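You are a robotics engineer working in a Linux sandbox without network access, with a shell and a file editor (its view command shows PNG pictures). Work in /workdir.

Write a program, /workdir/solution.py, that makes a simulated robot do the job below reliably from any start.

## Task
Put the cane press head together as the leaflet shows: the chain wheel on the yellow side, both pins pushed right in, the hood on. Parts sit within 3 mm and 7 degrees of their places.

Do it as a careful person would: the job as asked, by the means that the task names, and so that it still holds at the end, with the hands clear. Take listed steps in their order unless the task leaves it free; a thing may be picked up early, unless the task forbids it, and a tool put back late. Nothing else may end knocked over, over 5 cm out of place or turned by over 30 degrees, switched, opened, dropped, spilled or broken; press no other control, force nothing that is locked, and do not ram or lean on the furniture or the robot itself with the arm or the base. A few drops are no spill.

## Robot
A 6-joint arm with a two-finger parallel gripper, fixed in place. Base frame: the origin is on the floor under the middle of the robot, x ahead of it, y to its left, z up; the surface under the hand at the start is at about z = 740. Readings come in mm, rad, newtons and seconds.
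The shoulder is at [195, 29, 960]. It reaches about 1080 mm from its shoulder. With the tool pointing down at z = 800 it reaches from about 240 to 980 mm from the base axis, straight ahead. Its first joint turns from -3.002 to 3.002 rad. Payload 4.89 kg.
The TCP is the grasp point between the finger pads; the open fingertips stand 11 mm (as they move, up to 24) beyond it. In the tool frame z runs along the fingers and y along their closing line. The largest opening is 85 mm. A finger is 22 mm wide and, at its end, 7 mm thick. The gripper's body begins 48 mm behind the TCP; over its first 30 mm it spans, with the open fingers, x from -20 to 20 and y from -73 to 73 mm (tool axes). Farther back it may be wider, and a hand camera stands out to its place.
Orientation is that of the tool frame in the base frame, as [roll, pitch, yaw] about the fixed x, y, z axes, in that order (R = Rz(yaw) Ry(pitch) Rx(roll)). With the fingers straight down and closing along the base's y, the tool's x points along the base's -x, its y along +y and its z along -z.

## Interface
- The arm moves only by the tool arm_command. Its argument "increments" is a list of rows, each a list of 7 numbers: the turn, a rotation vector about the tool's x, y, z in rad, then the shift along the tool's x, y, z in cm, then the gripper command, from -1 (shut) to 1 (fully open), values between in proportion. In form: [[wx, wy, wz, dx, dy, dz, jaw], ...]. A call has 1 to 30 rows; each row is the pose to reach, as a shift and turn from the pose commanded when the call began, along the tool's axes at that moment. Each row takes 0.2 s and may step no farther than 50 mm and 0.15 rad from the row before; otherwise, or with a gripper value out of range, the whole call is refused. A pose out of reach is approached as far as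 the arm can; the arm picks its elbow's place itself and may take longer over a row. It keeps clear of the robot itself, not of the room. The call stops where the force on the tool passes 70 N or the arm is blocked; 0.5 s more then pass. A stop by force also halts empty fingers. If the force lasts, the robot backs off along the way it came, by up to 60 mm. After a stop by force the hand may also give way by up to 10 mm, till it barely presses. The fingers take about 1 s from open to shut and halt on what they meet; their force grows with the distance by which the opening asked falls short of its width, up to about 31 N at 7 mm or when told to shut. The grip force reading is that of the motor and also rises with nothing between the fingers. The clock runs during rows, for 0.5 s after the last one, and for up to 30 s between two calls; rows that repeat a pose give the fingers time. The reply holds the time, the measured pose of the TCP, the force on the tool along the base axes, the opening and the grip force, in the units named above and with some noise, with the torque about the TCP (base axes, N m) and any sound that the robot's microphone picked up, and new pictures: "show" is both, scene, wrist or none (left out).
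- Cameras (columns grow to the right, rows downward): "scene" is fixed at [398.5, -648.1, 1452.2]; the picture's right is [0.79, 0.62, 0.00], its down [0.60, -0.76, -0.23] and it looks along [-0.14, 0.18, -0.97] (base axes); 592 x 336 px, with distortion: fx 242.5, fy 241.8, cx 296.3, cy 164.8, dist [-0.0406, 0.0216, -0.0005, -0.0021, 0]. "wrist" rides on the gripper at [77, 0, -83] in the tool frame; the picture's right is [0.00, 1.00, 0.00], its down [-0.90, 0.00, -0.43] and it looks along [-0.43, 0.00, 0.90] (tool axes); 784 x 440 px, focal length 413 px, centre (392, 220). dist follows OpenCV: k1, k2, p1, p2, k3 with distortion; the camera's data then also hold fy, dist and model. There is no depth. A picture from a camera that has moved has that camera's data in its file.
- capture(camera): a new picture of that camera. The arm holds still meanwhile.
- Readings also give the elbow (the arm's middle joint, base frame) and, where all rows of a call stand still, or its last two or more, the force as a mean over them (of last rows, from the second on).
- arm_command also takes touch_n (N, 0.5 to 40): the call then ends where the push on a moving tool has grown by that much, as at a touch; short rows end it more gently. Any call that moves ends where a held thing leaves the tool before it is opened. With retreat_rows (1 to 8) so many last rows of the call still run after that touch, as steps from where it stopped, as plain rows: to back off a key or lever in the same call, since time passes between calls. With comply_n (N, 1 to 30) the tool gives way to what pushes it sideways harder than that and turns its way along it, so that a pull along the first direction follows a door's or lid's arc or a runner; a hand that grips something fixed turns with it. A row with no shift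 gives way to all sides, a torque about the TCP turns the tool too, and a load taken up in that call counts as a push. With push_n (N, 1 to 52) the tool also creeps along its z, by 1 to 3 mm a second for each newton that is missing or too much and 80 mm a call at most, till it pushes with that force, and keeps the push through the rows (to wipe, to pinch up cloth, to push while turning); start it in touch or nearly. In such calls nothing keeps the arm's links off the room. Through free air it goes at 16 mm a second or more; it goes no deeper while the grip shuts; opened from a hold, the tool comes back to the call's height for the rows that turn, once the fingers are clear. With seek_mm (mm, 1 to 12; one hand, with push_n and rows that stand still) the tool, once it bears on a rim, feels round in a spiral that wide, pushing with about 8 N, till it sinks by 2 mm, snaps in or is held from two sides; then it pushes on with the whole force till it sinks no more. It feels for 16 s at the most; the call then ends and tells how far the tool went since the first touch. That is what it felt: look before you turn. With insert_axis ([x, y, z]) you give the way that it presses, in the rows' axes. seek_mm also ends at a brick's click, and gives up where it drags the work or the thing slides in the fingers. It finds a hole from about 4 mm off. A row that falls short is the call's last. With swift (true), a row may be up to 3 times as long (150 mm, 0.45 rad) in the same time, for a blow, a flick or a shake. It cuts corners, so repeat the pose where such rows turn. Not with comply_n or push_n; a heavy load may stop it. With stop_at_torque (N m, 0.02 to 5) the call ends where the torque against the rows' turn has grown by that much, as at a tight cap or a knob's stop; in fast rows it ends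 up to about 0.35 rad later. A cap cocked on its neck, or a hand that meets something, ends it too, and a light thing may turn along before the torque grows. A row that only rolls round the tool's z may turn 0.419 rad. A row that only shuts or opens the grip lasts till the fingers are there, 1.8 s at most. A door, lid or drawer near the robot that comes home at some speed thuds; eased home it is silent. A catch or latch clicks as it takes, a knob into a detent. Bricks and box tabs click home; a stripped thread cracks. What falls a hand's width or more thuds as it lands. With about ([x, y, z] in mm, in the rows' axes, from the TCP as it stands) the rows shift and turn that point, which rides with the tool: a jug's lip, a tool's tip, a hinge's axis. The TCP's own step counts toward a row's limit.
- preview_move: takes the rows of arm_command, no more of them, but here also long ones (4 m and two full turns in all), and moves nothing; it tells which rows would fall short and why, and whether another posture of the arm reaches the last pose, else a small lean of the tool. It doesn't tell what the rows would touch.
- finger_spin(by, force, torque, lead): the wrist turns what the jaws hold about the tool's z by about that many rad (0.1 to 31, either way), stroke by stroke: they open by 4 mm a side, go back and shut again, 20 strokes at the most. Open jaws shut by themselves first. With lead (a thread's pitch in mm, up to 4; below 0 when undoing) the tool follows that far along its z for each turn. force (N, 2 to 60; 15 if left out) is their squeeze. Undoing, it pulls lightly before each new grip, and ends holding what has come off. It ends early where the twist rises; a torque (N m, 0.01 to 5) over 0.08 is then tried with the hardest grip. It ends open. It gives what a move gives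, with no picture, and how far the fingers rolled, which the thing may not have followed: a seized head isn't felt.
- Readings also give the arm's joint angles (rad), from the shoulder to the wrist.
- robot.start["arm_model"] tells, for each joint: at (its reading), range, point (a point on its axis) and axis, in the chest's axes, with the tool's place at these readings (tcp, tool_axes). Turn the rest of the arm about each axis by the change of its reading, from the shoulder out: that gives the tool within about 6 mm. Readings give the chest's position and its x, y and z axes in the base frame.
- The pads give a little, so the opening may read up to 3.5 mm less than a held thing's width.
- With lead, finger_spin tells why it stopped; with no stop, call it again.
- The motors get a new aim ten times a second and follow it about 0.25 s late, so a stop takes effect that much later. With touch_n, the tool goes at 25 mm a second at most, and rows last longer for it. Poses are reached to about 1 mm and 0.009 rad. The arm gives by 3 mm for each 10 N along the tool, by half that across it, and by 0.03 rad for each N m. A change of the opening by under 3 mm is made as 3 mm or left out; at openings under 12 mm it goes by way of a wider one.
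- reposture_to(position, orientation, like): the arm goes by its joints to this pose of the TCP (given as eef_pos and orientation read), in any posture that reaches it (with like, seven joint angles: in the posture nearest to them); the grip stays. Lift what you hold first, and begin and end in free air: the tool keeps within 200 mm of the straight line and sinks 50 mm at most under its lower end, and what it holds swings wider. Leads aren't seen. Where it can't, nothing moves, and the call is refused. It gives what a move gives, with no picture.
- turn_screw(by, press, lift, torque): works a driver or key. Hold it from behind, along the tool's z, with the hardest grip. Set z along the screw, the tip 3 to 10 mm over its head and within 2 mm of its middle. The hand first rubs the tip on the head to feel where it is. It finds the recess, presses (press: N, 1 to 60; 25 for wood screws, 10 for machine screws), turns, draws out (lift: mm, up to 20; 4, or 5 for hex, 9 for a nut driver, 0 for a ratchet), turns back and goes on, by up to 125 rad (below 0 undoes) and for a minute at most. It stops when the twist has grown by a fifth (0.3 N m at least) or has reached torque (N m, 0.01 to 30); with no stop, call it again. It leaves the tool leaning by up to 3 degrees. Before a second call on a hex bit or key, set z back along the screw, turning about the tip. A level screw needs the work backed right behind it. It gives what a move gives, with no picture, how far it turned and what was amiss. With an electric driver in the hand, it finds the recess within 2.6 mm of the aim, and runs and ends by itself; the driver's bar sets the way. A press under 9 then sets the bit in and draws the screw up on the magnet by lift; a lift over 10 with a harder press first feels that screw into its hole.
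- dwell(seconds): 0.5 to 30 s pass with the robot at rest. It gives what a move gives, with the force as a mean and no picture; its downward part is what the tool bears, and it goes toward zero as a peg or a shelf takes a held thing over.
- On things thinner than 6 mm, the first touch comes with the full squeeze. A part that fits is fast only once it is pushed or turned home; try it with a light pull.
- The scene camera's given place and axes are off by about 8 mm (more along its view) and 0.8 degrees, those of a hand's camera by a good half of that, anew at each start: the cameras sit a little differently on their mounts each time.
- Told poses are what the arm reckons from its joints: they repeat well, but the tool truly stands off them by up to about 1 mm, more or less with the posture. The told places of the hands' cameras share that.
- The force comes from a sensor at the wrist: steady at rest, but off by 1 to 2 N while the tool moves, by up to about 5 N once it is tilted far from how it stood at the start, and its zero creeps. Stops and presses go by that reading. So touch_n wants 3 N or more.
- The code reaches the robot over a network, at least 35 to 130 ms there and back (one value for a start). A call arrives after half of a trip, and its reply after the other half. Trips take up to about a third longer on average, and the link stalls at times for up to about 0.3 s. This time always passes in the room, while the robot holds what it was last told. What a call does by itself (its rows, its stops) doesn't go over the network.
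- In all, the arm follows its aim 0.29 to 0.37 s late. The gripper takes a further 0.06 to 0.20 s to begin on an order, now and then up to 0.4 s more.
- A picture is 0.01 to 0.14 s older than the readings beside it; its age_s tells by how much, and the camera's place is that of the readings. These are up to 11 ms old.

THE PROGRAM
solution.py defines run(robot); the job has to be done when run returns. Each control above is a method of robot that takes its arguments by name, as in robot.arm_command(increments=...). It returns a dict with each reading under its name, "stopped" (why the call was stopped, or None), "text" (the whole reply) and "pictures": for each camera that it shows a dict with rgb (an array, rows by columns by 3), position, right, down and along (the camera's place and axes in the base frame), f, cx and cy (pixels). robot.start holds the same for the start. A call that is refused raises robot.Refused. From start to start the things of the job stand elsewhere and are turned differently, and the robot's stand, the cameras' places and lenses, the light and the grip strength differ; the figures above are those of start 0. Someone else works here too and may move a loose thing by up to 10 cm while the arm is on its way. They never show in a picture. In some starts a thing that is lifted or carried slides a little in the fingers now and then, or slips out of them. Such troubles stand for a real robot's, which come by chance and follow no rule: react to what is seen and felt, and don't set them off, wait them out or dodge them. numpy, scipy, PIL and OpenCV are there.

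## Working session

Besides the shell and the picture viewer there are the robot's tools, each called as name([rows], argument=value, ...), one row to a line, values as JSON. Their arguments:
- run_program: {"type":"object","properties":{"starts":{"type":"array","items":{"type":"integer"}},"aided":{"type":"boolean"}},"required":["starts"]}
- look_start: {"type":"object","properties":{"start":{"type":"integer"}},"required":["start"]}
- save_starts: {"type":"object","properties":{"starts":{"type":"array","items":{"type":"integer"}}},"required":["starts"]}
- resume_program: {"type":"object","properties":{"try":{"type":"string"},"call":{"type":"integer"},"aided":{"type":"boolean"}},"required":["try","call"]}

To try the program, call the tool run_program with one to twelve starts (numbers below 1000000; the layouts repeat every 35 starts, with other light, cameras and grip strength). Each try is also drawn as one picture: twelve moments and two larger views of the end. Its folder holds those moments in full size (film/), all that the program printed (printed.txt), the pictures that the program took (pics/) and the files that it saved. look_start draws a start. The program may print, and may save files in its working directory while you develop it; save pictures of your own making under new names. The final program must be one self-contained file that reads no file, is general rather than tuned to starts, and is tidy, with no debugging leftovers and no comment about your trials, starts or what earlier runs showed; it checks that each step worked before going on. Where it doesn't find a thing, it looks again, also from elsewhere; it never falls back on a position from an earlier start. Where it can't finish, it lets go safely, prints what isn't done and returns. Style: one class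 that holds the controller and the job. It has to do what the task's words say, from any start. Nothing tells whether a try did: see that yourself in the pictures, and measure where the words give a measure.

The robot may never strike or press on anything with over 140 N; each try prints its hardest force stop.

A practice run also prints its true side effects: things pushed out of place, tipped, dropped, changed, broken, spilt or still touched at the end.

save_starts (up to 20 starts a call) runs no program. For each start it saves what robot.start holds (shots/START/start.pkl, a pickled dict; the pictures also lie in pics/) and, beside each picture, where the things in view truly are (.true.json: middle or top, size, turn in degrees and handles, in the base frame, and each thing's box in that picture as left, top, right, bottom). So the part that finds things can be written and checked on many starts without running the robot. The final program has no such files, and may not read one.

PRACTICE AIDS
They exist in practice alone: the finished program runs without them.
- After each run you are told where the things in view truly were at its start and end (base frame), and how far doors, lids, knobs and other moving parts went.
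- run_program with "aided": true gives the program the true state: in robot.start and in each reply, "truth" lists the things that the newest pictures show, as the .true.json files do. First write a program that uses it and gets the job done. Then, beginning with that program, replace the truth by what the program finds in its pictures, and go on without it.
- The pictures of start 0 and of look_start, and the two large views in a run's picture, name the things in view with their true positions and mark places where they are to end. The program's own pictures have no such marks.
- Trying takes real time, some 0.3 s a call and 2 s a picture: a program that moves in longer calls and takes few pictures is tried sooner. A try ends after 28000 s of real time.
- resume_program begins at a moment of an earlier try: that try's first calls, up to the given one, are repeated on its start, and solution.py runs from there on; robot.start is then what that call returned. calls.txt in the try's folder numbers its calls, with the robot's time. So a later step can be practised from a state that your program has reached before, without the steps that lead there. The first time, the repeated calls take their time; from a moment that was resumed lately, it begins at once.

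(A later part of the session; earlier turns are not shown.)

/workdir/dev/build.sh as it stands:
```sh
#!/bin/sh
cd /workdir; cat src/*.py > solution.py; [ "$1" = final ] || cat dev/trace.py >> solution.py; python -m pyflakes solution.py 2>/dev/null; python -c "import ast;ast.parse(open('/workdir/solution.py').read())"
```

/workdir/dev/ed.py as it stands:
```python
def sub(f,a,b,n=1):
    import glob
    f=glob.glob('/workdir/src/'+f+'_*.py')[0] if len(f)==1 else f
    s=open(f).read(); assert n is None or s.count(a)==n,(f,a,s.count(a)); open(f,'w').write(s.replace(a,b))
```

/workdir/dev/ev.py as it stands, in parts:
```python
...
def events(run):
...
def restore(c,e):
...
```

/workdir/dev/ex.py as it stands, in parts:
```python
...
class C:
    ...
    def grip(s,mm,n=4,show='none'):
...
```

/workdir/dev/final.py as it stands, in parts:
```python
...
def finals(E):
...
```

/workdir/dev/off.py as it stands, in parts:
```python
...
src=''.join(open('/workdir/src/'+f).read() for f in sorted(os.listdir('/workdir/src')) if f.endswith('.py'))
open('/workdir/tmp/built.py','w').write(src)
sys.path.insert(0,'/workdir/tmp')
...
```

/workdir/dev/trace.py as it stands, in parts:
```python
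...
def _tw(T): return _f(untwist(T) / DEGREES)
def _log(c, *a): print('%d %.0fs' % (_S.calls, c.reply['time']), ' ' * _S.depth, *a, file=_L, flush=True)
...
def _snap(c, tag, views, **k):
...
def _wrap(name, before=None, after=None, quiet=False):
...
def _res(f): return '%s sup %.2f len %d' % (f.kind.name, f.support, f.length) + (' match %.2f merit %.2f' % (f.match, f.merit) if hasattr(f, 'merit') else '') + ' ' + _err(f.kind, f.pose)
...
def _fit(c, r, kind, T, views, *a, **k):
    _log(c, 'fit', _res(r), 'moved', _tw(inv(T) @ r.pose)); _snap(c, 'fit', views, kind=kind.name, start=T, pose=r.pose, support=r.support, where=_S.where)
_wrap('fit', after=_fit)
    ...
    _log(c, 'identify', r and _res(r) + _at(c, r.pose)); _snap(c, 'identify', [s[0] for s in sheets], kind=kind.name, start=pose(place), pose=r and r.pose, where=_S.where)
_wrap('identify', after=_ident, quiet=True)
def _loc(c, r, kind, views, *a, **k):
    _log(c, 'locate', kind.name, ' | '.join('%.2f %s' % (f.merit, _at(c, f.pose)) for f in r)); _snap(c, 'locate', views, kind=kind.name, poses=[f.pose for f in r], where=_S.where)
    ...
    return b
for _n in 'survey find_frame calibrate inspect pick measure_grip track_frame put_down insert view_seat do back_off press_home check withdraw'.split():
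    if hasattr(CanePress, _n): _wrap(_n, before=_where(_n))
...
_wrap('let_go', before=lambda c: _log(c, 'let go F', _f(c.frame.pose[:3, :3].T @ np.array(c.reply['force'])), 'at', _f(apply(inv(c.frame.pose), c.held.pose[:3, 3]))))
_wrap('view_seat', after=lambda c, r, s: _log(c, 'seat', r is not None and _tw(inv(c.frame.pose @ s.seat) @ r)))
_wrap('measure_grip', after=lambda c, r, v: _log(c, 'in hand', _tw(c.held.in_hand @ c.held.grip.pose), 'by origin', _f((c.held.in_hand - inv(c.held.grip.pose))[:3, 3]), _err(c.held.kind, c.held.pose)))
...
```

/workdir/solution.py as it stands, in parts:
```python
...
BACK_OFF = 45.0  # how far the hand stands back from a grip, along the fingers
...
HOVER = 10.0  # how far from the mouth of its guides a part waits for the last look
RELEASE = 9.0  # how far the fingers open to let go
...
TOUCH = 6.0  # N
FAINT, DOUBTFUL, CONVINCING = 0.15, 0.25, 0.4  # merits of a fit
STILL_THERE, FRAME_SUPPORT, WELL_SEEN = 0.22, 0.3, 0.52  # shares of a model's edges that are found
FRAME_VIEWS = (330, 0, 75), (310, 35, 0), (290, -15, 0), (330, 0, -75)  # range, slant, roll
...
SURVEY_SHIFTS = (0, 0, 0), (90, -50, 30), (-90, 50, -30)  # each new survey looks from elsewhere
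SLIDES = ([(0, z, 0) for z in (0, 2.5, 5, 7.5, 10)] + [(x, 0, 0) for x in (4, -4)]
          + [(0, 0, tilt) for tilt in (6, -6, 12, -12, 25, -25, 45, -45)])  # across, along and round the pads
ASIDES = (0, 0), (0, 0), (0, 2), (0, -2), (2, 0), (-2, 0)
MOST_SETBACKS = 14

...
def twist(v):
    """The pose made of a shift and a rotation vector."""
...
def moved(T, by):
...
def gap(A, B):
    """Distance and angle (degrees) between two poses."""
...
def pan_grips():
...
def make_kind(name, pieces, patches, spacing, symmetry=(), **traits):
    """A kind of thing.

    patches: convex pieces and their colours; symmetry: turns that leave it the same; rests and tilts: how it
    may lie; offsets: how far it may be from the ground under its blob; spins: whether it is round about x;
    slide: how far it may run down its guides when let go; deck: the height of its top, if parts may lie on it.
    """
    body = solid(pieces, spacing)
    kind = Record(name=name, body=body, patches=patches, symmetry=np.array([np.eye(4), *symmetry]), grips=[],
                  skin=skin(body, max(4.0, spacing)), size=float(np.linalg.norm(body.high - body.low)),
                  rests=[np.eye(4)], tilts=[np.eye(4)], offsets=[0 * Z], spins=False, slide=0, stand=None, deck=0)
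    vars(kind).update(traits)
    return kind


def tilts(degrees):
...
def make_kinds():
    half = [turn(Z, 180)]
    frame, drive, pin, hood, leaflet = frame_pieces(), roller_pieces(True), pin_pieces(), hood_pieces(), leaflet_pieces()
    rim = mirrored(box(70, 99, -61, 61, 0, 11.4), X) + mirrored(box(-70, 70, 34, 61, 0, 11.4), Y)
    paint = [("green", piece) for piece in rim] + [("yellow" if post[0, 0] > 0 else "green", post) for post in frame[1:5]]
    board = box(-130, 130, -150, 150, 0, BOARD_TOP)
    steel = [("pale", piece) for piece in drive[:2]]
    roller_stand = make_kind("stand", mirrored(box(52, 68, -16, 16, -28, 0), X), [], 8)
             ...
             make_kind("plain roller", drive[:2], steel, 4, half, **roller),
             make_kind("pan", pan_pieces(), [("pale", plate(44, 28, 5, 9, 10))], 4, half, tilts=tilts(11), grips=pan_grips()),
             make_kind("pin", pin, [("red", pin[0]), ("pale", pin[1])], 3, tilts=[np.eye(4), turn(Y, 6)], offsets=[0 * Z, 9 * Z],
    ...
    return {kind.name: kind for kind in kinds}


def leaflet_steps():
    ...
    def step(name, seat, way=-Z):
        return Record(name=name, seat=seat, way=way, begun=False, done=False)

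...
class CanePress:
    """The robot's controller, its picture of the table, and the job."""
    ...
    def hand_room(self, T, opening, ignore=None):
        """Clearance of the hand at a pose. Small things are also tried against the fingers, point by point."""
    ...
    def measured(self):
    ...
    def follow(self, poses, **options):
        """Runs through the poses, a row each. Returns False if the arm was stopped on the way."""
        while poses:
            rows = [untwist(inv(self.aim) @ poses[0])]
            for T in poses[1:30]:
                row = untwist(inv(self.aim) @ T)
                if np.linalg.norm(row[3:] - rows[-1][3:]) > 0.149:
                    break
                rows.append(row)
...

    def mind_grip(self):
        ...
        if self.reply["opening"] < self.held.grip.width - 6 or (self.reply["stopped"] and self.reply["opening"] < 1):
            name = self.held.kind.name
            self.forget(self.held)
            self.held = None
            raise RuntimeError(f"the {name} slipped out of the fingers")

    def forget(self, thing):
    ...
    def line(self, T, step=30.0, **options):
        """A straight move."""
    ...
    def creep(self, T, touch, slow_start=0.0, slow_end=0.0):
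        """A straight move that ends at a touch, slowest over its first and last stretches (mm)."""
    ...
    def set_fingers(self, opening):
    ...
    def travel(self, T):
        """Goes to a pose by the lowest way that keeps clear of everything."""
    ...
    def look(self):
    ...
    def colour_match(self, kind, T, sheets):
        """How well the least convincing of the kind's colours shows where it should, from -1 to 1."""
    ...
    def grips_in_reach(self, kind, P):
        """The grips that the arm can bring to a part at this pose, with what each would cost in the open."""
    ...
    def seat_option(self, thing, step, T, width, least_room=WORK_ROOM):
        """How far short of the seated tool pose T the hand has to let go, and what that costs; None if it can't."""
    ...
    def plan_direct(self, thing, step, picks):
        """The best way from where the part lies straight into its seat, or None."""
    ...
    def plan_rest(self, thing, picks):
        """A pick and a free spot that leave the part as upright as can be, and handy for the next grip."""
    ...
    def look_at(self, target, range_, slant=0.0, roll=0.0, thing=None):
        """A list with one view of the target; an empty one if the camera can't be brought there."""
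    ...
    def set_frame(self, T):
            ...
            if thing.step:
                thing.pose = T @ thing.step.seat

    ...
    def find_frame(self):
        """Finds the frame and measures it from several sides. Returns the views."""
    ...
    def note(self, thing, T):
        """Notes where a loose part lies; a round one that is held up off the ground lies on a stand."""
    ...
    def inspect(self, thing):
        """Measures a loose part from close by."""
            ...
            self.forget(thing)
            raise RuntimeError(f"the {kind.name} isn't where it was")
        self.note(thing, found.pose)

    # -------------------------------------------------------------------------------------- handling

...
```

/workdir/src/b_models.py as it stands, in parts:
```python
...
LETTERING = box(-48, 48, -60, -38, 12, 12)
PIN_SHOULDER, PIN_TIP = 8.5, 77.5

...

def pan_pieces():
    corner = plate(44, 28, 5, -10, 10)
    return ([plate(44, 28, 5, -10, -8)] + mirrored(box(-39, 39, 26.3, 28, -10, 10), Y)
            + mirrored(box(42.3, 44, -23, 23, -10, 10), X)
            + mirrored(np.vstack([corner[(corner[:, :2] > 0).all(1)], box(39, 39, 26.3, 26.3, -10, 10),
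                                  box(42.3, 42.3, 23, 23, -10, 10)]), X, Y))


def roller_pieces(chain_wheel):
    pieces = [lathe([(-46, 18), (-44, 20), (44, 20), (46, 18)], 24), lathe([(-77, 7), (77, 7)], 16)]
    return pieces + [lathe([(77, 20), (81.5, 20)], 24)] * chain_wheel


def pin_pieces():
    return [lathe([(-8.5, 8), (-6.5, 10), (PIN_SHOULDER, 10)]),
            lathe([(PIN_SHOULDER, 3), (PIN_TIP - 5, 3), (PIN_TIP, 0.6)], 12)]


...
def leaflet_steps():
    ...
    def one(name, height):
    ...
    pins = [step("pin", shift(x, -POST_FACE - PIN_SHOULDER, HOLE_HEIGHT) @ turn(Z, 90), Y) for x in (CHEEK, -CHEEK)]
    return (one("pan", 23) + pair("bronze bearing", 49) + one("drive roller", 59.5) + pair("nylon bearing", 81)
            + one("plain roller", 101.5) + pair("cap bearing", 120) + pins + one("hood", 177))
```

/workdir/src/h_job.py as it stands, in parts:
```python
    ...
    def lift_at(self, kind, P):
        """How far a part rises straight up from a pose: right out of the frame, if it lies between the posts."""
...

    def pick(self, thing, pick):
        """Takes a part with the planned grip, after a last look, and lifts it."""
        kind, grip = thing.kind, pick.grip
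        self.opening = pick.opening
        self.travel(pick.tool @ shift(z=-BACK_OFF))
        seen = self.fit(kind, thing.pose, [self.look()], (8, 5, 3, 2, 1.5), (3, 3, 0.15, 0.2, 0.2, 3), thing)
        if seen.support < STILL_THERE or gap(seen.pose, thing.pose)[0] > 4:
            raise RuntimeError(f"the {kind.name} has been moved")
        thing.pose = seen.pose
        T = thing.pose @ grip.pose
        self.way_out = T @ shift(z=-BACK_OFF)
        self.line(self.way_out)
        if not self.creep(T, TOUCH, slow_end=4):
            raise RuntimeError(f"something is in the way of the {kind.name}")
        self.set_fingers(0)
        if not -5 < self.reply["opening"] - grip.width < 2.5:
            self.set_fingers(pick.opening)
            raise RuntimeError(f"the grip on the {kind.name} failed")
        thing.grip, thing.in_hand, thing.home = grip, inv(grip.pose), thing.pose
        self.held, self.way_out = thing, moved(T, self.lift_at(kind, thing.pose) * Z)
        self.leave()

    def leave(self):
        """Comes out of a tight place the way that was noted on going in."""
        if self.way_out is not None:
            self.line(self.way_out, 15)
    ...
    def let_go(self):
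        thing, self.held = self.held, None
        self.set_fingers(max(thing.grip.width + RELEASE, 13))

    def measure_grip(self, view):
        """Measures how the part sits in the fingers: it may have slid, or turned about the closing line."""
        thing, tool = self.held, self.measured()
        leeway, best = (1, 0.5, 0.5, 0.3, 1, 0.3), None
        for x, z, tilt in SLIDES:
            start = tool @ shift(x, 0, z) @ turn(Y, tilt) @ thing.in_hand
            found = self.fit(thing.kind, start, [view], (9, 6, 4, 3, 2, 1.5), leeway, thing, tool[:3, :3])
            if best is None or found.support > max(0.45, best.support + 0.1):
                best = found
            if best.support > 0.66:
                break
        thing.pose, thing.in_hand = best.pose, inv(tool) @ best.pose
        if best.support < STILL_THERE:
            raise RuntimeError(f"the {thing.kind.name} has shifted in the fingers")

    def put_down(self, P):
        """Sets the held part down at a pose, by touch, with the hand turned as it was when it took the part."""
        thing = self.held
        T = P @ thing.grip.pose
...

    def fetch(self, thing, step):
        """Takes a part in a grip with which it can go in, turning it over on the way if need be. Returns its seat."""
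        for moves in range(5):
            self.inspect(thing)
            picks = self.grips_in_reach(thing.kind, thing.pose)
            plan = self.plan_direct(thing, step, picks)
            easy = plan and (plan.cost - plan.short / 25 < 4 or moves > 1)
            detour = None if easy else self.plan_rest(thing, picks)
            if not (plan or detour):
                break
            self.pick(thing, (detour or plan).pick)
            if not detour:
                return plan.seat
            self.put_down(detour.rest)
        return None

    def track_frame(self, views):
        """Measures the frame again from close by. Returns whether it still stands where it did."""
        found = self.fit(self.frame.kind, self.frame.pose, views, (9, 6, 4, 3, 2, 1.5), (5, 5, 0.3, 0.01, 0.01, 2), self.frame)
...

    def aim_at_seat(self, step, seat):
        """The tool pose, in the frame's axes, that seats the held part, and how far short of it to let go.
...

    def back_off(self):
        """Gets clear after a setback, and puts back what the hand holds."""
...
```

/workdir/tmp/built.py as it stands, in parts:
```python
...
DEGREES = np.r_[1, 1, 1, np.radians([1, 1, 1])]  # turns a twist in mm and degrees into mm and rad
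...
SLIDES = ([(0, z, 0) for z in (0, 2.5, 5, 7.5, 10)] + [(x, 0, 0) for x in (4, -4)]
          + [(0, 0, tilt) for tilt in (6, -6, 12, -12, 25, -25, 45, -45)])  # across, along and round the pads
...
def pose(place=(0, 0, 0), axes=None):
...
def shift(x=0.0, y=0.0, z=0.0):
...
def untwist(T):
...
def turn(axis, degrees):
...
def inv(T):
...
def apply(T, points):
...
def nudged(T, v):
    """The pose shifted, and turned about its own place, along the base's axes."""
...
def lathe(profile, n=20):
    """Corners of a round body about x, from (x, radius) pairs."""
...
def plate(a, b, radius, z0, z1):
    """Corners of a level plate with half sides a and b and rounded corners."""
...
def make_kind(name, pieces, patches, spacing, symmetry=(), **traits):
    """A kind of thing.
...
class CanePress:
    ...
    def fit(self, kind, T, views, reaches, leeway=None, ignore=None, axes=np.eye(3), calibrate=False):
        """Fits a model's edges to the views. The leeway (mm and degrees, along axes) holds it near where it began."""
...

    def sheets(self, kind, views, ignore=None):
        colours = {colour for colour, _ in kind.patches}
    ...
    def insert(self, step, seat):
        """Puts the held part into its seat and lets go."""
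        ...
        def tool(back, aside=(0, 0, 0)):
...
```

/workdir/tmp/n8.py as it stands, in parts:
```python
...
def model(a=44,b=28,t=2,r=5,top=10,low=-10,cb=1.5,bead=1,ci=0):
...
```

View /workdir/tmp/o.png

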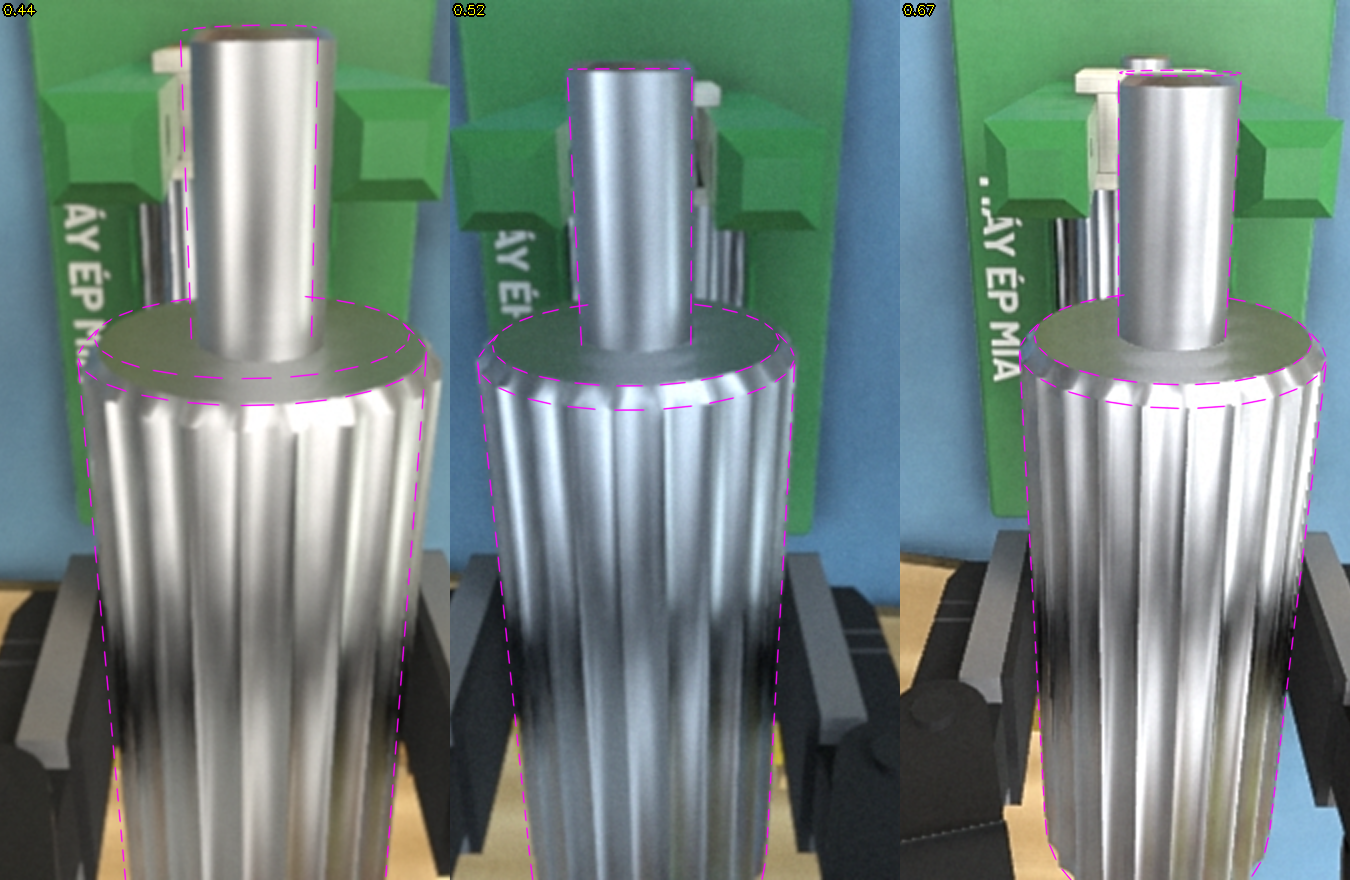

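```bash
cd /workdir && PYTHONPATH=dev python - <<'EOF'
from ed import sub
s=open('src/b_models.py').read(); i=s.index('def pan_pieces'); j=s.index('def roller_pieces')
open('src/b_models.py','w').write(s[:i]+'''def pan_pieces():
    def ring(inset, z):
        corners = plate(44 - inset, 28 - inset, 5 - inset, z, z)[np.arange(32) % 8 < 4]
        return corners[np.argsort(np.arctan2(corners[:, 1], corners[:, 0]))]

    floor = np.vstack([ring(2.5 * (1 - np.sin(a)), -7.5 - 2.5 * np.cos(a)) for a in np.linspace(0, np.pi / 2, 4)])
    wall = np.array([ring(inset, z) for inset in (0, 2) for z in (-7.5, 10)])
    return [floor] + [np.vstack([wall[:, k - 1], wall[:, k]]) for k in range(16)]


'''+s[j:])
sub('b','PIN_SHOULDER, PIN_TIP = 8.5, 77.5','PIN_SHOULDER, PIN_TIP = 9.0, 77.0')
sub('b','lathe([(-8.5, 8), (-6.5, 10), (PIN_SHOULDER, 10)])','lathe([(-9, 8), (-7, 10), (PIN_SHOULDER - 1, 10), (PIN_SHOULDER, 9)])')
sub('b','one("pan", 23)','one("pan", 22.6)')
sub('e','''    def sheets(self, kind, views, ignore=None):''','''    def shake(self, best, views, jumps, leeway, ignore, axes):
        """Tries jumps (mm and degrees, along axes) off a fit, which may have locked on to a neighbouring edge."""
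        jumps = [np.kron(np.eye(2), axes) @ (jump * DEGREES) for jump in np.diag(jumps) if jump.any()]
        for _ in range(4):
            tries = [self.fit(best.kind, nudged(best.pose, sign * jump), views, (5, 3, 2, 1.5), leeway, ignore, axes)
                     for jump in jumps for sign in (1, -1)]
            top = max(tries, key=lambda found: found.support)
            if top.support < best.support + 0.025:
                break
            best = top
        return best

    def sheets(self, kind, views, ignore=None):''')
EOF
cat > tmp/n13.py <<'EOF'
import sys; sys.path.insert(0,'/workdir/dev')
from ev import *
import collections
rng=np.random.default_rng(0)
LEE=(1,.7,.7,.3,1.5,.3)
def measure(c,K,start,V,tool,mode):
    R=tool[:3,:3]; f=lambda x,y,z,t,re=(9,6,4,3,2,1.5):c.fit(K,tool@shift(x,y,z)@turn(Y,t)@inv(tool)@start,V,re,LEE,c.held,R)
    if mode=='old':
        best=None
        for x,z,t in SLIDES:
            g=f(x,0,z,t)
            if best is None or g.support>max(.45,best.support+.1): best=g
            if best.support>.66: break
        return best
    H=[(0,0,0),(0,3,0),(0,6,0),(0,9,0),(3,0,0),(-3,0,0),(3,3,0),(-3,3,0),(6,0,0),(-6,0,0)]+[(0,0,t) for t in (10,-10,20,-20,35,-35)]
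    F=[]
    for x,z,t in H:
        F.append(f(x,0,z,t)); F[-1].rank=F[-1].support-.004*(abs(x)+z)-.002*abs(t)
        if F[-1].support>.7: return F[-1]
    F.sort(key=lambda g:-g.rank)
    G=[c.shake(g,V,(2.5,1.5,2.5,0,5,0),LEE,c.held,R) for g in F[:mode]]
    return max(G,key=lambda g:g.support)
S=collections.defaultdict(list); t0=time.time()
for s in sys.argv[1:]:
    c,E=events(f'013_start{s}'); done=set()
    for e in E:
        if e['tag']=='fit' and e['where']=='measure_grip' and e['call'] not in done:
            done.add(e['call']); V=restore(c,e); tool=e['tool']; K=c.kinds[e['kind']]; st=e['start']
            ref=measure(c,K,st,V,tool,3); ref=c.shake(ref,V,(2.5,1.5,2.5,0,5,0),LEE,c.held,tool[:3,:3]); row=[ref.support]
            d=inv(tool)@ref.pose; n=inv(tool)@st; dd=np.r_[(d-n)[:3,3],untwist(d@inv(n))[4]*57.3]
            if np.abs(dd).max()>1.6: print(s,e['call'],K.name,dd.round(1),round(ref.support,2))
            for k in range(3):
                a=rng.uniform(-1.6,1.6); r=rng.choice([3,3,6]); off=tool@shift(-r*np.sin(a),rng.normal()*.6,-r*np.cos(a))@turn(Y,rng.normal()*3)@inv(tool)
                for mode in ('old',1,2):
                    g=measure(c,K,off@ref.pose,V,tool,mode); S[K.name,str(mode)].append(np.linalg.norm(apply(g.pose,K.body.corners)-apply(ref.pose,K.body.corners),axis=1).max())
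            S[K.name,'sup'].append(ref.support)
for k in sorted(S):
    a=np.array(S[k]); print(k,len(a),np.round(np.percentile(a,[0,50]),2) if k[1]=='sup' else '>1.5mm: %d >3mm: %d'%((a>1.5).sum(),(a>3).sum()))
print(time.time()-t0)
EOF
export OMP_NUM_THREADS=1 OPENBLAS_NUM_THREADS=1; python tmp/n13.py 3 5 7 10 > tmp/a.txt & python tmp/n13.py 2 11 12 13 > tmp/b.txt; wait; paste <(grep "^(" tmp/a.txt) <(grep "^(" tmp/b.txt | sed 's/.*) //'); grep -hv "^(" tmp/a.txt tmp/b.txt
```

```text
('bronze bearing', '1') 24 >1.5mm: 1 >3mm: 0	24 >1.5mm: 1 >3mm: 0
('bronze bearing', '2') 24 >1.5mm: 1 >3mm: 0	24 >1.5mm: 1 >3mm: 0
('bronze bearing', 'old') 24 >1.5mm: 8 >3mm: 3	24 >1.5mm: 10 >3mm: 6
('bronze bearing', 'sup') 8 [0.7  0.76]	8 [0.59 0.74]
('cap bearing', '1') 24 >1.5mm: 0 >3mm: 0	24 >1.5mm: 1 >3mm: 0
('cap bearing', '2') 24 >1.5mm: 0 >3mm: 0	24 >1.5mm: 1 >3mm: 0
('cap bearing', 'old') 24 >1.5mm: 7 >3mm: 2	24 >1.5mm: 15 >3mm: 6
('cap bearing', 'sup') 8 [0.71 0.74]	8 [0.61 0.66]
('drive roller', '1') 12 >1.5mm: 3 >3mm: 3	12 >1.5mm: 2 >3mm: 1
('drive roller', '2') 12 >1.5mm: 1 >3mm: 1	12 >1.5mm: 1 >3mm: 0
('drive roller', 'old') 12 >1.5mm: 8 >3mm: 7	12 >1.5mm: 8 >3mm: 6
('drive roller', 'sup') 4 [0.68 0.7 ]	4 [0.64 0.68]
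('hood', '1') 12 >1.5mm: 0 >3mm: 0	12 >1.5mm: 0 >3mm: 0
('hood', '2') 12 >1.5mm: 0 >3mm: 0	12 >1.5mm: 0 >3mm: 0
('hood', 'old') 12 >1.5mm: 2 >3mm: 1	12 >1.5mm: 2 >3mm: 0
('hood', 'sup') 4 [0.63 0.73]	4 [0.63 0.66]
('nylon bearing', '1') 24 >1.5mm: 3 >3mm: 1	24 >1.5mm: 2 >3mm: 1
('nylon bearing', '2') 24 >1.5mm: 3 >3mm: 1	24 >1.5mm: 1 >3mm: 0
('nylon bearing', 'old') 24 >1.5mm: 8 >3mm: 4	24 >1.5mm: 6 >3mm: 4
('nylon bearing', 'sup') 8 [0.72 0.78]	8 [0.69 0.73]
('pan', '1') 12 >1.5mm: 5 >3mm: 1	12 >1.5mm: 3 >3mm: 2
('pan', '2') 12 >1.5mm: 4 >3mm: 2	12 >1.5mm: 3 >3mm: 2
('pan', 'old') 12 >1.5mm: 10 >3mm: 4	12 >1.5mm: 10 >3mm: 4
('pan', 'sup') 4 [0.58 0.61]	4 [0.54 0.6 ]
('pin', '1') 24 >1.5mm: 13 >3mm: 5	24 >1.5mm: 15 >3mm: 5
('pin', '2') 24 >1.5mm: 10 >3mm: 4	24 >1.5mm: 9 >3mm: 1
('pin', 'old') 24 >1.5mm: 16 >3mm: 12	24 >1.5mm: 15 >3mm: 9
('pin', 'sup') 8 [0.7  0.77]	8 [0.72 0.79]
('plain roller', '1') 12 >1.5mm: 3 >3mm: 1	12 >1.5mm: 4 >3mm: 3
('plain roller', '2') 12 >1.5mm: 3 >3mm: 1	12 >1.5mm: 4 >3mm: 1
('plain roller', 'old') 12 >1.5mm: 8 >3mm: 6	12 >1.5mm: 8 >3mm: 8
('plain roller', 'sup') 4 [0.66 0.74]	4 [0.56 0.68]
3 38 pan [0.3 1.5 3.3 0.1] 0.62
3 133 nylon bearing [-0.2  0.9  3.2 -3. ] 0.76
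3 209 plain roller [ 0.1 -0.1 -1.9 -2. ] 0.66
3 229 cap bearing [-3.2  1.1  0.2 -0.9] 0.71
5 38 pan [-0.8  1.3  2.   0.4] 0.58
7 39 pan [-1.4 -1.2  2.3  1.9] 0.6
7 115 bronze bearing [-0.  -0.7  3.  -2. ] 0.78
78.59053897857666
2 38 pan [-2.6  1.7  2.3 -0.2] 0.59
2 182 nylon bearing [-1.7  0.   0.1 -0.7] 0.71
2 203 plain roller [-0.4  1.1  3.7 -0.7] 0.56
2 243 cap bearing [-1.8  0.4  1.7 -0. ] 0.65
2 263 pin [ 0.7 -0.4 -1.4  2.4] 0.77
11 38 pan [-1.3  1.2  3.2 -0.5] 0.63
11 184 cap bearing [-1.7 -0.3  0.6  0.2] 0.61
12 79 bronze bearing [ 0.2 -1.2  0.1  2.2] 0.59
12 180 cap bearing [-0.9 -1.1  2.4  0.2] 0.72
13 58 bronze bearing [-1.1 -0.3  2.  -0.4] 0.7
13 174 plain roller [-0.2 -1.9  0.1  0.5] 0.69
102.29841876029968
```

```bash
cd /workdir && cat > tmp/n14.py <<'EOF'
exec(open('tmp/n8.py').read().split("if __name__")[0])
from final import finals
tr=np.array([finals(events(c.run)[1])[0] for c,*_ in D])
LEE=(1,.7,.7,.3,1.5,.3)
def chain(pieces):
    K=make_kind('pan',pieces,[],4); R=[]
    for (c,a,b,h,s),t in zip(D,tr):
        Va=restore(c,a); ig=[t for t in c.things if t.kind.name=='pan'][0]
        f0=c.shake(c.fit(K,a['pose'],Va,(4,3,2,2,1.5),None,ig),Va,(2,2,2,0,0,0),None,ig,a['pose'][:3,:3])
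        V=restore(c,h); Fx=c.frame.pose[:3,0]; st=h['start']@inv(b['pose'])@f0.pose; Rt=h['tool'][:3,:3]
        g0=c.fit(K,st,V,(9,6,4,3,2,1.5),LEE,c.held,Rt); g=c.shake(g0,V,(2.5,1.5,2.5,0,5,0),LEE,c.held,Rt)
        V=restore(c,s); k=c.shake(c.fit(K,s['start'],V,(6,4,3,2,1.5),(2,2,3,3,3,3)),V,(2,2,0,0,0,0),(2,2,3,3,3,3),None,s['start'][:3,:3])
        ke=apply(inv(c.frame.pose),k.pose[:3,3])-(0,0,23)-t
        R.append([f0.support,g0.support,g.support,k.support,*(Rt.T@(g.pose-st)[:3,3])[[0,2]],*(t[0]-(Q-h['pose'])[:3,3]@Fx for Q in (st,g0.pose,g.pose)),*ke])
    return np.array(R)
np.set_printoptions(linewidth=200,precision=2,suppress=True)
print('sup inspect hand shaken seat | hand x z | place err: inspect hand shaken | seat err xyz')
for kw in eval(sys.argv[1]):
    R=chain(model(**{**dict(bead=0,cb=2.5),**kw})); print('%-32s'%kw,R.mean(0)[:6],np.sqrt((R**2).mean(0))[6:],flush=True)
EOF
export OMP_NUM_THREADS=1 OPENBLAS_NUM_THREADS=1; python tmp/n14.py "[{},dict(top=9.3),dict(top=9.3,t=1.5),dict(top=9.3,t=2.4),dict(top=9.3,a=43.8,b=27.8,t=1.6),dict(top=9.3,r=6),dict(top=9.3,cb=3.5)]" > tmp/a.txt & python tmp/n14.py "[dict(bead=1),dict(bead=1,r=6),dict(bead=1,t=2.4,r=6),dict(bead=1,t=1.5,r=6),dict(bead=1,cb=3.5,r=6),dict(top=8.8)]" > tmp/b.txt; wait; cat tmp/a.txt; tail -n +2 tmp/b.txt
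```

```text
sup inspect hand shaken seat | hand x z | place err: inspect hand shaken | seat err xyz
{}                               [ 0.58  0.55  0.57  0.63 -0.59  0.78] [1.07 1.26 1.22 0.48 0.54 1.23]
{'top': 9.3}                     [ 0.58  0.57  0.58  0.65 -0.2   0.41] [1.06 1.02 0.88 0.48 0.61 0.65]
{'top': 9.3, 't': 1.5}           [ 0.61  0.58  0.62  0.55 -0.59  0.14] [1.12 1.2  1.18 0.5  0.79 1.69]
{'top': 9.3, 't': 2.4}           [ 0.52  0.47  0.5   0.66 -0.26  0.31] [1.02 1.   0.89 0.45 0.54 0.32]
{'top': 9.3, 'a': 43.8, 'b': 27.8, 't': 1.6} [ 0.66  0.6   0.64  0.59  0.05 -0.41] [1.04 0.87 0.84 0.48 0.61 0.96]
{'top': 9.3, 'r': 6}             [ 0.59  0.57  0.59  0.65 -0.34  0.65] [1.05 0.95 0.9  0.5  0.5  0.58]
{'top': 9.3, 'cb': 3.5}          [ 0.58  0.53  0.57  0.62 -0.    0.47] [1.06 0.83 0.7  0.48 0.65 0.76]Traceback (most recent call last):
  File "/workdir/tmp/n14.py", line 1, in <module>
    exec(open('tmp/n8.py').read().split("if __name__")[0])
    ~~~~^^^^^^^^^^^^^^^^^^^^^^^^^^^^^^^^^^^^^^^^^^^^^^^^^^
  File "<string>", line 5, in <module>
  File "/workdir/dev/ev.py", line 5, in events
    d=pickle.load(open(f'/workdir/runs/{run}/events.pkl','rb')); c=CanePress(Record(start=d['start'])); c.run=run; c.cache={}
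                                                                   ^^^^^^^^^
NameError: name 'CanePress' is not defined
```

```bash
cd /workdir && sed -i "s#^open('/workdir/tmp/built.py','w').write(src)#open(f'/workdir/tmp/b{os.getpid()}','w').write(src); os.replace(f'/workdir/tmp/b{os.getpid()}','/workdir/tmp/built.py')#" dev/off.py; export OMP_NUM_THREADS=1 OPENBLAS_NUM_THREADS=1; python tmp/n14.py "[dict(top=9.3,a=43.8,b=27.8,t=1.8,r=6,cb=3),dict(top=9.3,a=43.8,b=27.8,t=2,r=6,cb=3),dict(top=9.5,a=43.8,b=27.8,t=2,r=6,cb=3),dict(top=9.3,a=43.9,b=27.9,t=2,r=6,cb=3.2),dict(top=9.5,a=43.7,b=27.7,t=1.8,r=6,cb=3)]" > tmp/a.txt & python tmp/n14.py "[dict(bead=1),dict(bead=1,t=2.4,r=6),dict(bead=1,cb=3.5,r=6),dict(top=8.8)]" > tmp/b.txt; wait; cat tmp/a.txt; tail -n +2 tmp/b.txt
```

```text
sup inspect hand shaken seat | hand x z | place err: inspect hand shaken | seat err xyz
{'top': 9.3, 'a': 43.8, 'b': 27.8, 't': 1.8, 'r': 6, 'cb': 3} [0.64 0.59 0.62 0.6  0.18 0.03] [1.04 0.76 0.82 0.47 0.57 0.7 ]
{'top': 9.3, 'a': 43.8, 'b': 27.8, 't': 2, 'r': 6, 'cb': 3} [0.58 0.55 0.58 0.63 0.4  0.04] [1.06 0.79 0.57 0.45 0.5  0.34]
{'top': 9.5, 'a': 43.8, 'b': 27.8, 't': 2, 'r': 6, 'cb': 3} [ 0.59  0.55  0.58  0.64  0.37 -0.12] [1.06 0.82 0.7  0.45 0.51 0.49]
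{'top': 9.3, 'a': 43.9, 'b': 27.9, 't': 2, 'r': 6, 'cb': 3.2} [0.59 0.55 0.58 0.63 0.25 0.18] [1.05 0.69 0.55 0.44 0.5  0.41]
{'top': 9.5, 'a': 43.7, 'b': 27.7, 't': 1.8, 'r': 6, 'cb': 3} [0.62 0.58 0.61 0.6  0.28 0.02] [1.03 0.78 0.54 0.48 0.55 0.69]
{'bead': 1}                      [ 0.63  0.55  0.65  0.67 -0.87 -0.08] [1.08 1.21 1.27 1.05 1.16 1.4 ]
{'bead': 1, 't': 2.4, 'r': 6}    [ 0.65  0.56  0.65  0.65 -0.94  0.67] [1.19 0.93 1.34 0.9  1.35 1.33]
{'bead': 1, 'cb': 3.5, 'r': 6}   [ 0.64  0.53  0.63  0.65 -0.94  0.13] [0.88 0.78 0.95 1.2  1.15 1.82]
{'top': 8.8}                     [ 0.57  0.54  0.57  0.64 -0.18  0.63] [1.11 0.82 0.86 0.49 0.63 0.47]
```

```bash
cd /workdir && PYTHONPATH=dev python - <<'EOF'
from ed import sub
sub('b','plate(44 - inset, 28 - inset, 5 - inset, z, z)','plate(43.9 - inset, 27.9 - inset, 6 - inset, z, z)')
sub('b','ring(2.5 * (1 - np.sin(a)), -7.5 - 2.5 * np.cos(a))','ring(3.2 * (1 - np.sin(a)), -6.8 - 3.2 * np.cos(a))')
sub('b','for z in (-7.5, 10)])','for z in (-6.8, 9.3)])')
sub('b','one("pan", 22.6)','one("pan", 23)')
sub('b','begun=False, done=False','part=None, done=False')
sub('b','4, half, tilts=tilts(11), grips=pan_grips()),','4, half, tilts=tilts(11), grips=pan_grips(), snug=1.6),')
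sub('b','stand=None, deck=0)','stand=None, deck=0, snug=2.3)')
sub('b','''deck: the height of its top, if parts may lie on it.''','''deck: the height of its top, if parts may lie on it;
    snug: how near its seat it should come to lie.''')
sub('a','''SLIDES = ([(0, z, 0) for z in (0, 2.5, 5, 7.5, 10)] + [(x, 0, 0) for x in (4, -4)]
          + [(0, 0, tilt) for tilt in (6, -6, 12, -12, 25, -25, 45, -45)])  # across, along and round the pads''',
'''SLIDES = ([(x, z, 0) for x, z in ((0, 0), (0, 3), (0, 6), (0, 9), (3, 0), (-3, 0), (3, 3), (-3, 3), (6, 0), (-6, 0))]
          + [(0, 0, tilt) for tilt in (10, -10, 20, -20, 35, -35)])  # across, along and round the pads''')
sub('a','STILL_THERE, FRAME_SUPPORT, WELL_SEEN = 0.22, 0.3, 0.52','STILL_THERE, FRAME_SUPPORT, STILL_HELD, WELL_SEEN, CLEARLY_SEEN = 0.22, 0.3, 0.42, 0.52, 0.7')
sub('a','MOST_SETBACKS = 14','MOST_SETBACKS = 20')
sub('d','''            rows = [untwist(inv(self.aim) @ poses[0])]
''','''            rows = [untwist(inv(self.aim) @ poses[0])]
            if np.linalg.norm(rows[0][:3]) > 49 or np.linalg.norm(rows[0][3:]) > 0.148:
                poses = [self.aim @ twist(rows[0] / 2)] + poses
                continue
''')
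sub('d','''            name = self.held.kind.name
            self.forget(self.held)
            self.held = None
            raise RuntimeError(f"the {name} slipped out of the fingers")''','''            thing, self.held = self.held, None
            self.forget(thing)
            raise RuntimeError(f"the {thing.kind.name} slipped out of the fingers")''')
sub('g','thing.pose = T @ thing.step.seat','thing.pose = T @ thing.seat')
sub('g','''        self.note(thing, found.pose)

''' if 0 else '''            raise RuntimeError(f"the {kind.name} isn't where it was")
        self.note(thing, found.pose)''','''            raise RuntimeError(f"the {kind.name} isn't where it was")
        self.note(thing, self.shake(found, views, (2, 2, 2, 0, 0, 0), None, thing, found.pose[:3, :3]).pose)''')
s=open('src/h_job.py').read()
def between(a,b,new):
    global s
    i=s.index(a); j=s.index(b,i); s=s[:i]+new+s[j:]
between('    def pick(self','    def leave(self','''    def pick(self, thing, pick):
        """Takes a part with the planned grip, after a last look, and lifts it."""
        self.opening = pick.opening
        self.travel(pick.tool @ shift(z=-BACK_OFF))
        seen = self.fit(thing.kind, thing.pose, [self.look()], (8, 5, 3, 2, 1.5), (3, 3, 0.15, 0.2, 0.2, 3), thing)
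        if seen.support < STILL_THERE or gap(seen.pose, thing.pose)[0] > 4:
            raise RuntimeError(f"the {thing.kind.name} has been moved")
        thing.pose, thing.home, thing.grip = seen.pose, seen.pose, pick.grip
        self.line(thing.pose @ thing.grip.pose @ shift(z=-BACK_OFF))
        self.grasp(thing)
        self.way_out = moved(self.aim, self.lift_at(thing.kind, thing.pose) * Z)
        self.leave()

    def grasp(self, thing):
        """Moves the open hand straight in to the part's grip, and shuts it."""
        opening, self.way_out = self.opening, self.aim
        if not self.creep(thing.pose @ thing.grip.pose, TOUCH, slow_end=4):
            raise RuntimeError(f"something is in the way of the {thing.kind.name}")
        self.set_fingers(0)
        if not -5 < self.reply["opening"] - thing.grip.width < 2.5:
            self.set_fingers(opening)
            raise RuntimeError(f"the grip on the {thing.kind.name} failed")
        self.held, thing.in_hand, thing.step = thing, inv(thing.grip.pose), None

''')
between('    def measure_grip(self','    def put_down(self','''    def measure_grip(self, view):
        """Measures how the part sits in the fingers: it may have slid, or turned about the closing line."""
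        thing, tool, fits = self.held, self.measured(), []
        leeway = 1, 0.7, 0.7, 0.3, 1.5, 0.3
        for x, z, tilt in SLIDES:
            start = tool @ shift(x, 0, z) @ turn(Y, tilt) @ thing.in_hand
            fits.append(self.fit(thing.kind, start, [view], (9, 6, 4, 3, 2, 1.5), leeway, thing, tool[:3, :3]))
            fits[-1].merit = fits[-1].support - 0.004 * (abs(x) + z) - 0.002 * abs(tilt)
            if fits[-1].merit > CLEARLY_SEEN:
                fits = fits[-1:]
                break
        best = max((self.shake(found, [view], (2.5, 1.5, 2.5, 0, 5, 0), leeway, thing, tool[:3, :3])
                    for found in sorted(fits, key=lambda found: -found.merit)[:2]), key=lambda found: found.support)
        if best.support < STILL_HELD:
            raise RuntimeError(f"the {thing.kind.name} has shifted in the fingers")
        thing.pose, thing.in_hand = best.pose, inv(tool) @ best.pose

''')
between('    def fetch(self','    def track_frame(self','''    def fetch(self, thing, step):
        """Takes a part in a grip with which it can go in, turning it over on the way if need be. False if it can't."""
        for moves in range(5):
            self.inspect(thing)
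            picks = self.grips_in_reach(thing.kind, thing.pose)
            plan = self.plan_direct(thing, step, picks)
            easy = plan and (plan.cost - plan.short / 25 < 4 or moves > 1)
            detour = None if easy else self.plan_rest(thing, picks)
            if not (plan or detour):
                break
            self.pick(thing, (detour or plan).pick)
            if not detour:
                thing.seat = plan.seat
                return True
            self.put_down(detour.rest)
        return False

''')
between('    def aim_at_seat(self','    def back_off(self','''    def aim_at_seat(self, step):
        """The tool pose, in the frame's axes, that seats the held part, and how far short of it to let go.

        A part that has turned a little in the fingers is carried in as it is, if the hand has no room to set it true.
        """
        thing, aims = self.held, []
        true = thing.seat @ inv(thing.in_hand)
        planned = pose(thing.seat[:3, 3], (thing.seat @ thing.grip.pose)[:3, :3]) @ pose(-thing.in_hand[:3, 3])
        for T, cost in [(true, 0), (planned, 1.5)][:2 if step.way[2] and gap(true, planned)[1] < 5 else 1]:
            option = self.seat_option(thing, step, self.frame.pose @ T, thing.grip.width, 0.5)
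            aims += [(cost + option.cost, T, option.short)] if option else []
        if not aims:
            raise RuntimeError(f"the {step.name} sits askew in the fingers")
        return min(aims, key=lambda aim: aim[0])[1:]

    def push_in(self, step, T, short=0.0, slow_start=0.0):
        """Carries the held part along its guides to the tool pose T, or short of it, and lets go. False if it sticks."""
        thing, level, way = self.held, not step.way[2], self.frame.pose[:3, :3] @ step.way
        self.creep(moved(T, way * -(short or -4)), TOUCH * (2 if level else 1.3), slow_start, 0 if short else 10)
        arrived = (T - self.measured())[:3, 3] @ way < short + 2.5
        if arrived:
            if level:
                self.follow([moved(self.aim, way * press) for press in (1.5, 3, 3)])
            self.let_go()
            thing.step, thing.pose = step, self.frame.pose @ thing.seat
        self.leave()
        return arrived

    def insert(self, step):
        """Puts the held part into its seat and lets go."""
        thing, level = self.held, not step.way[2]
        run_in, seated = self.run_in(thing.kind, step), thing.seat @ thing.grip.pose

        def tool(back, aside=(0, 0, 0)):
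            return self.frame.pose @ pose(aside - step.way * back) @ seated

        for across, further in ASIDES:
            aside = across * X + further * np.cross(step.way, X)
            self.travel(tool(-45, 58 * Z) if level else tool(run_in + HOVER))
            view = self.look()
            if not self.track_frame([view]):
                self.find_frame()
                continue
            self.measure_grip(view)
            seated, short = self.aim_at_seat(step)
            if level:
                self.line(tool(run_in + HOVER, 58 * Z))
                self.line(tool(run_in + HOVER, aside), 20)
            self.line(tool(run_in, aside))
            self.way_out = tool(run_in + HOVER, aside)
            if self.push_in(step, tool(0, aside), short, 18):
                return
        raise RuntimeError(f"the {step.name} doesn't go in")

    def reseat(self, step, P):
        """Takes the step's part where it lies, at P near its seat, in the grip that brought it, and sets it right."""
        thing, way = step.part, self.frame.pose[:3, :3] @ step.way
        T, seated = P @ thing.grip.pose, self.frame.pose @ thing.seat @ thing.grip.pose
        proud = (seated - T)[:3, 3] @ way
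        self.opening = max(thing.grip.width + RELEASE, 13)
        if self.hand_room(T, self.opening, thing) < 0.5:
            raise RuntimeError(f"the {step.name} is stuck out of reach")
        self.travel(moved(T, -way * (self.run_in(thing.kind, step) + HOVER - proud)))
        thing.pose = P
        self.grasp(thing)
        self.line(moved(T, -2 * way))
        self.line(moved(seated, -way * (max(proud, 0) + 2)), 1)
        if not self.push_in(step, seated, self.aim_at_seat(step)[1]):
            self.insert(step)

    # ------------------------------------------------------------------------------------------- job

    def view_seat(self, step):
        """Looks at a step's seat from both sides. Returns the pose of the part that shows in its guides, or None."""
        thing, place, views = step.part, apply(self.frame.pose, step.seat[:3, 3]), []
        for slant, roll in ((12, 50), (12, -50), (30, 0), (-10, 0)):
            views += self.look_at(place, 270, slant, roll) if len(views) < 2 else []
        self.track_frame(views)
        sheets, leeway, best = self.sheets(thing.kind, views, thing), (2, 2, 3, 3, 3, 3), None
        for back in np.arange(0, self.run_in(thing.kind, step), 5):
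            start = self.frame.pose @ pose(-back * step.way) @ thing.seat
            found = self.fit(thing.kind, start, views, (6, 4, 3, 2, 1.5), leeway, thing)
            if not back:
                found = self.shake(found, views, (2, 2, 0, 0, 0, 0), leeway, thing, start[:3, :3])
            found.merit = found.support + 0.15 * self.colour_match(thing.kind, found.pose, sheets)
            if found.merit > max(WELL_SEEN + 0.05 * bool(back), best.merit + 0.05 if best else 0):
                best = found
            if best and best.merit > CLEARLY_SEEN:
                break
        return best and best.pose

    def check(self, step):
        """Sees whether the step's part sits in its seat, sets it right if need be, and notes the step as done."""
        thing = step.part
        for limit in (thing.kind.snug, thing.kind.snug, 2.4, 2.8):
            P = self.view_seat(step)
            self.forget(thing)
            if P is None:
                break
            thing.step, thing.pose = step, self.frame.pose @ thing.seat
            self.things.append(thing)
            off, degrees = gap(thing.pose, P)
            if off < limit and degrees < 5:
                step.done = True
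                break
            self.reseat(step, P)
        return step.done

    def do(self, step):
        if step.part and self.check(step):
            return
        for thing in [thing for thing in self.things if thing.kind.name == step.name and not thing.step]:
            if self.fetch(thing, step):
                step.part = thing
                self.insert(step)
                if self.check(step):
                    return
                raise RuntimeError(f"the {step.name} isn't in its seat")
        raise RuntimeError(f"no {step.name} is to be had")

''')
open('src/h_job.py','w').write(s)
sub('dev/trace.py',"do back_off press_home check withdraw","do back_off reseat check withdraw")
sub('dev/trace.py',"_tw(inv(c.frame.pose @ s.seat) @ r)","_tw(inv(c.frame.pose @ s.part.seat) @ r)")
sub('dev/trace.py',"_wrap('identify', after=_ident, quiet=True)","""_wrap('identify', after=_ident, quiet=True)
_wrap('shake', after=lambda c, r, b, *a: _log(c, 'shake %.2f -> %.2f' % (b.support, r.support), _tw(inv(b.pose) @ r.pose)), quiet=True)""")
sub('dev/trace.py',"""    _log(c, 'fit', _res(r), 'moved', _tw(inv(T) @ r.pose)); _snap(""","""    if _S.where == 'measure_grip' and _EV[-1]['where'] == 'measure_grip' and _EV[-1]['call'] == _S.calls: return
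    _log(c, 'fit', _res(r), 'moved', _tw(inv(T) @ r.pose)); _snap(""")
EOF
dev/build.sh; sed -n '/def reseat/,/# ---/p' solution.py | head -5; grep -n "def run" solution.py
```

```text
    def reseat(self, step, P):
        """Takes the step's part where it lies, at P near its seat, in the grip that brought it, and sets it right."""
        thing, way = step.part, self.frame.pose[:3, :3] @ step.way
        T, seated = P @ thing.grip.pose, self.frame.pose @ thing.seat @ thing.grip.pose
        proud = (seated - T)[:3, 3] @ way
1013:    def run_in(kind, step):
1484:def run(robot):
1558:def run(robot):
```

```bash
cd /workdir && PYTHONPATH=dev python - <<'EOF'
from ed import sub
sub('h','''        if step.part and self.check(step):
            return
        for thing in [thing for thing in self.things if thing.kind.name == step.name and not thing.step]:
''','''        loose = [thing for thing in self.things if thing.kind.name == step.name and not thing.step]
        one_missing = sum(thing.merit > CONVINCING for thing in loose) < self.wanted(step.name)
        if step.part and one_missing and self.check(step):
            return
        for thing in loose:
''')
sub('g','''            wanted = 2 if name == "board" else sum(step.name == name and not step.done for step in self.steps)
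''','''            wanted = 2 if name == "board" else self.wanted(name)
''')
sub('g','''    def survey(self):''','''    def wanted(self, name):
        return sum(step.name == name and not step.done for step in self.steps)

    def survey(self):''')
EOF
dev/build.sh; cat >> solution.py <<'EOF'
_vs = CanePress.view_seat
def _forced(c, step):
    P = _vs(c, step)
    if P is not None and not hasattr(step, 'forced') and not step.part.kind.slide:
        step.forced = 1; c.reseat(step, P); return _vs(c, step)
    return P
CanePress.view_seat = _forced
EOF
```

```text
(no output)
```

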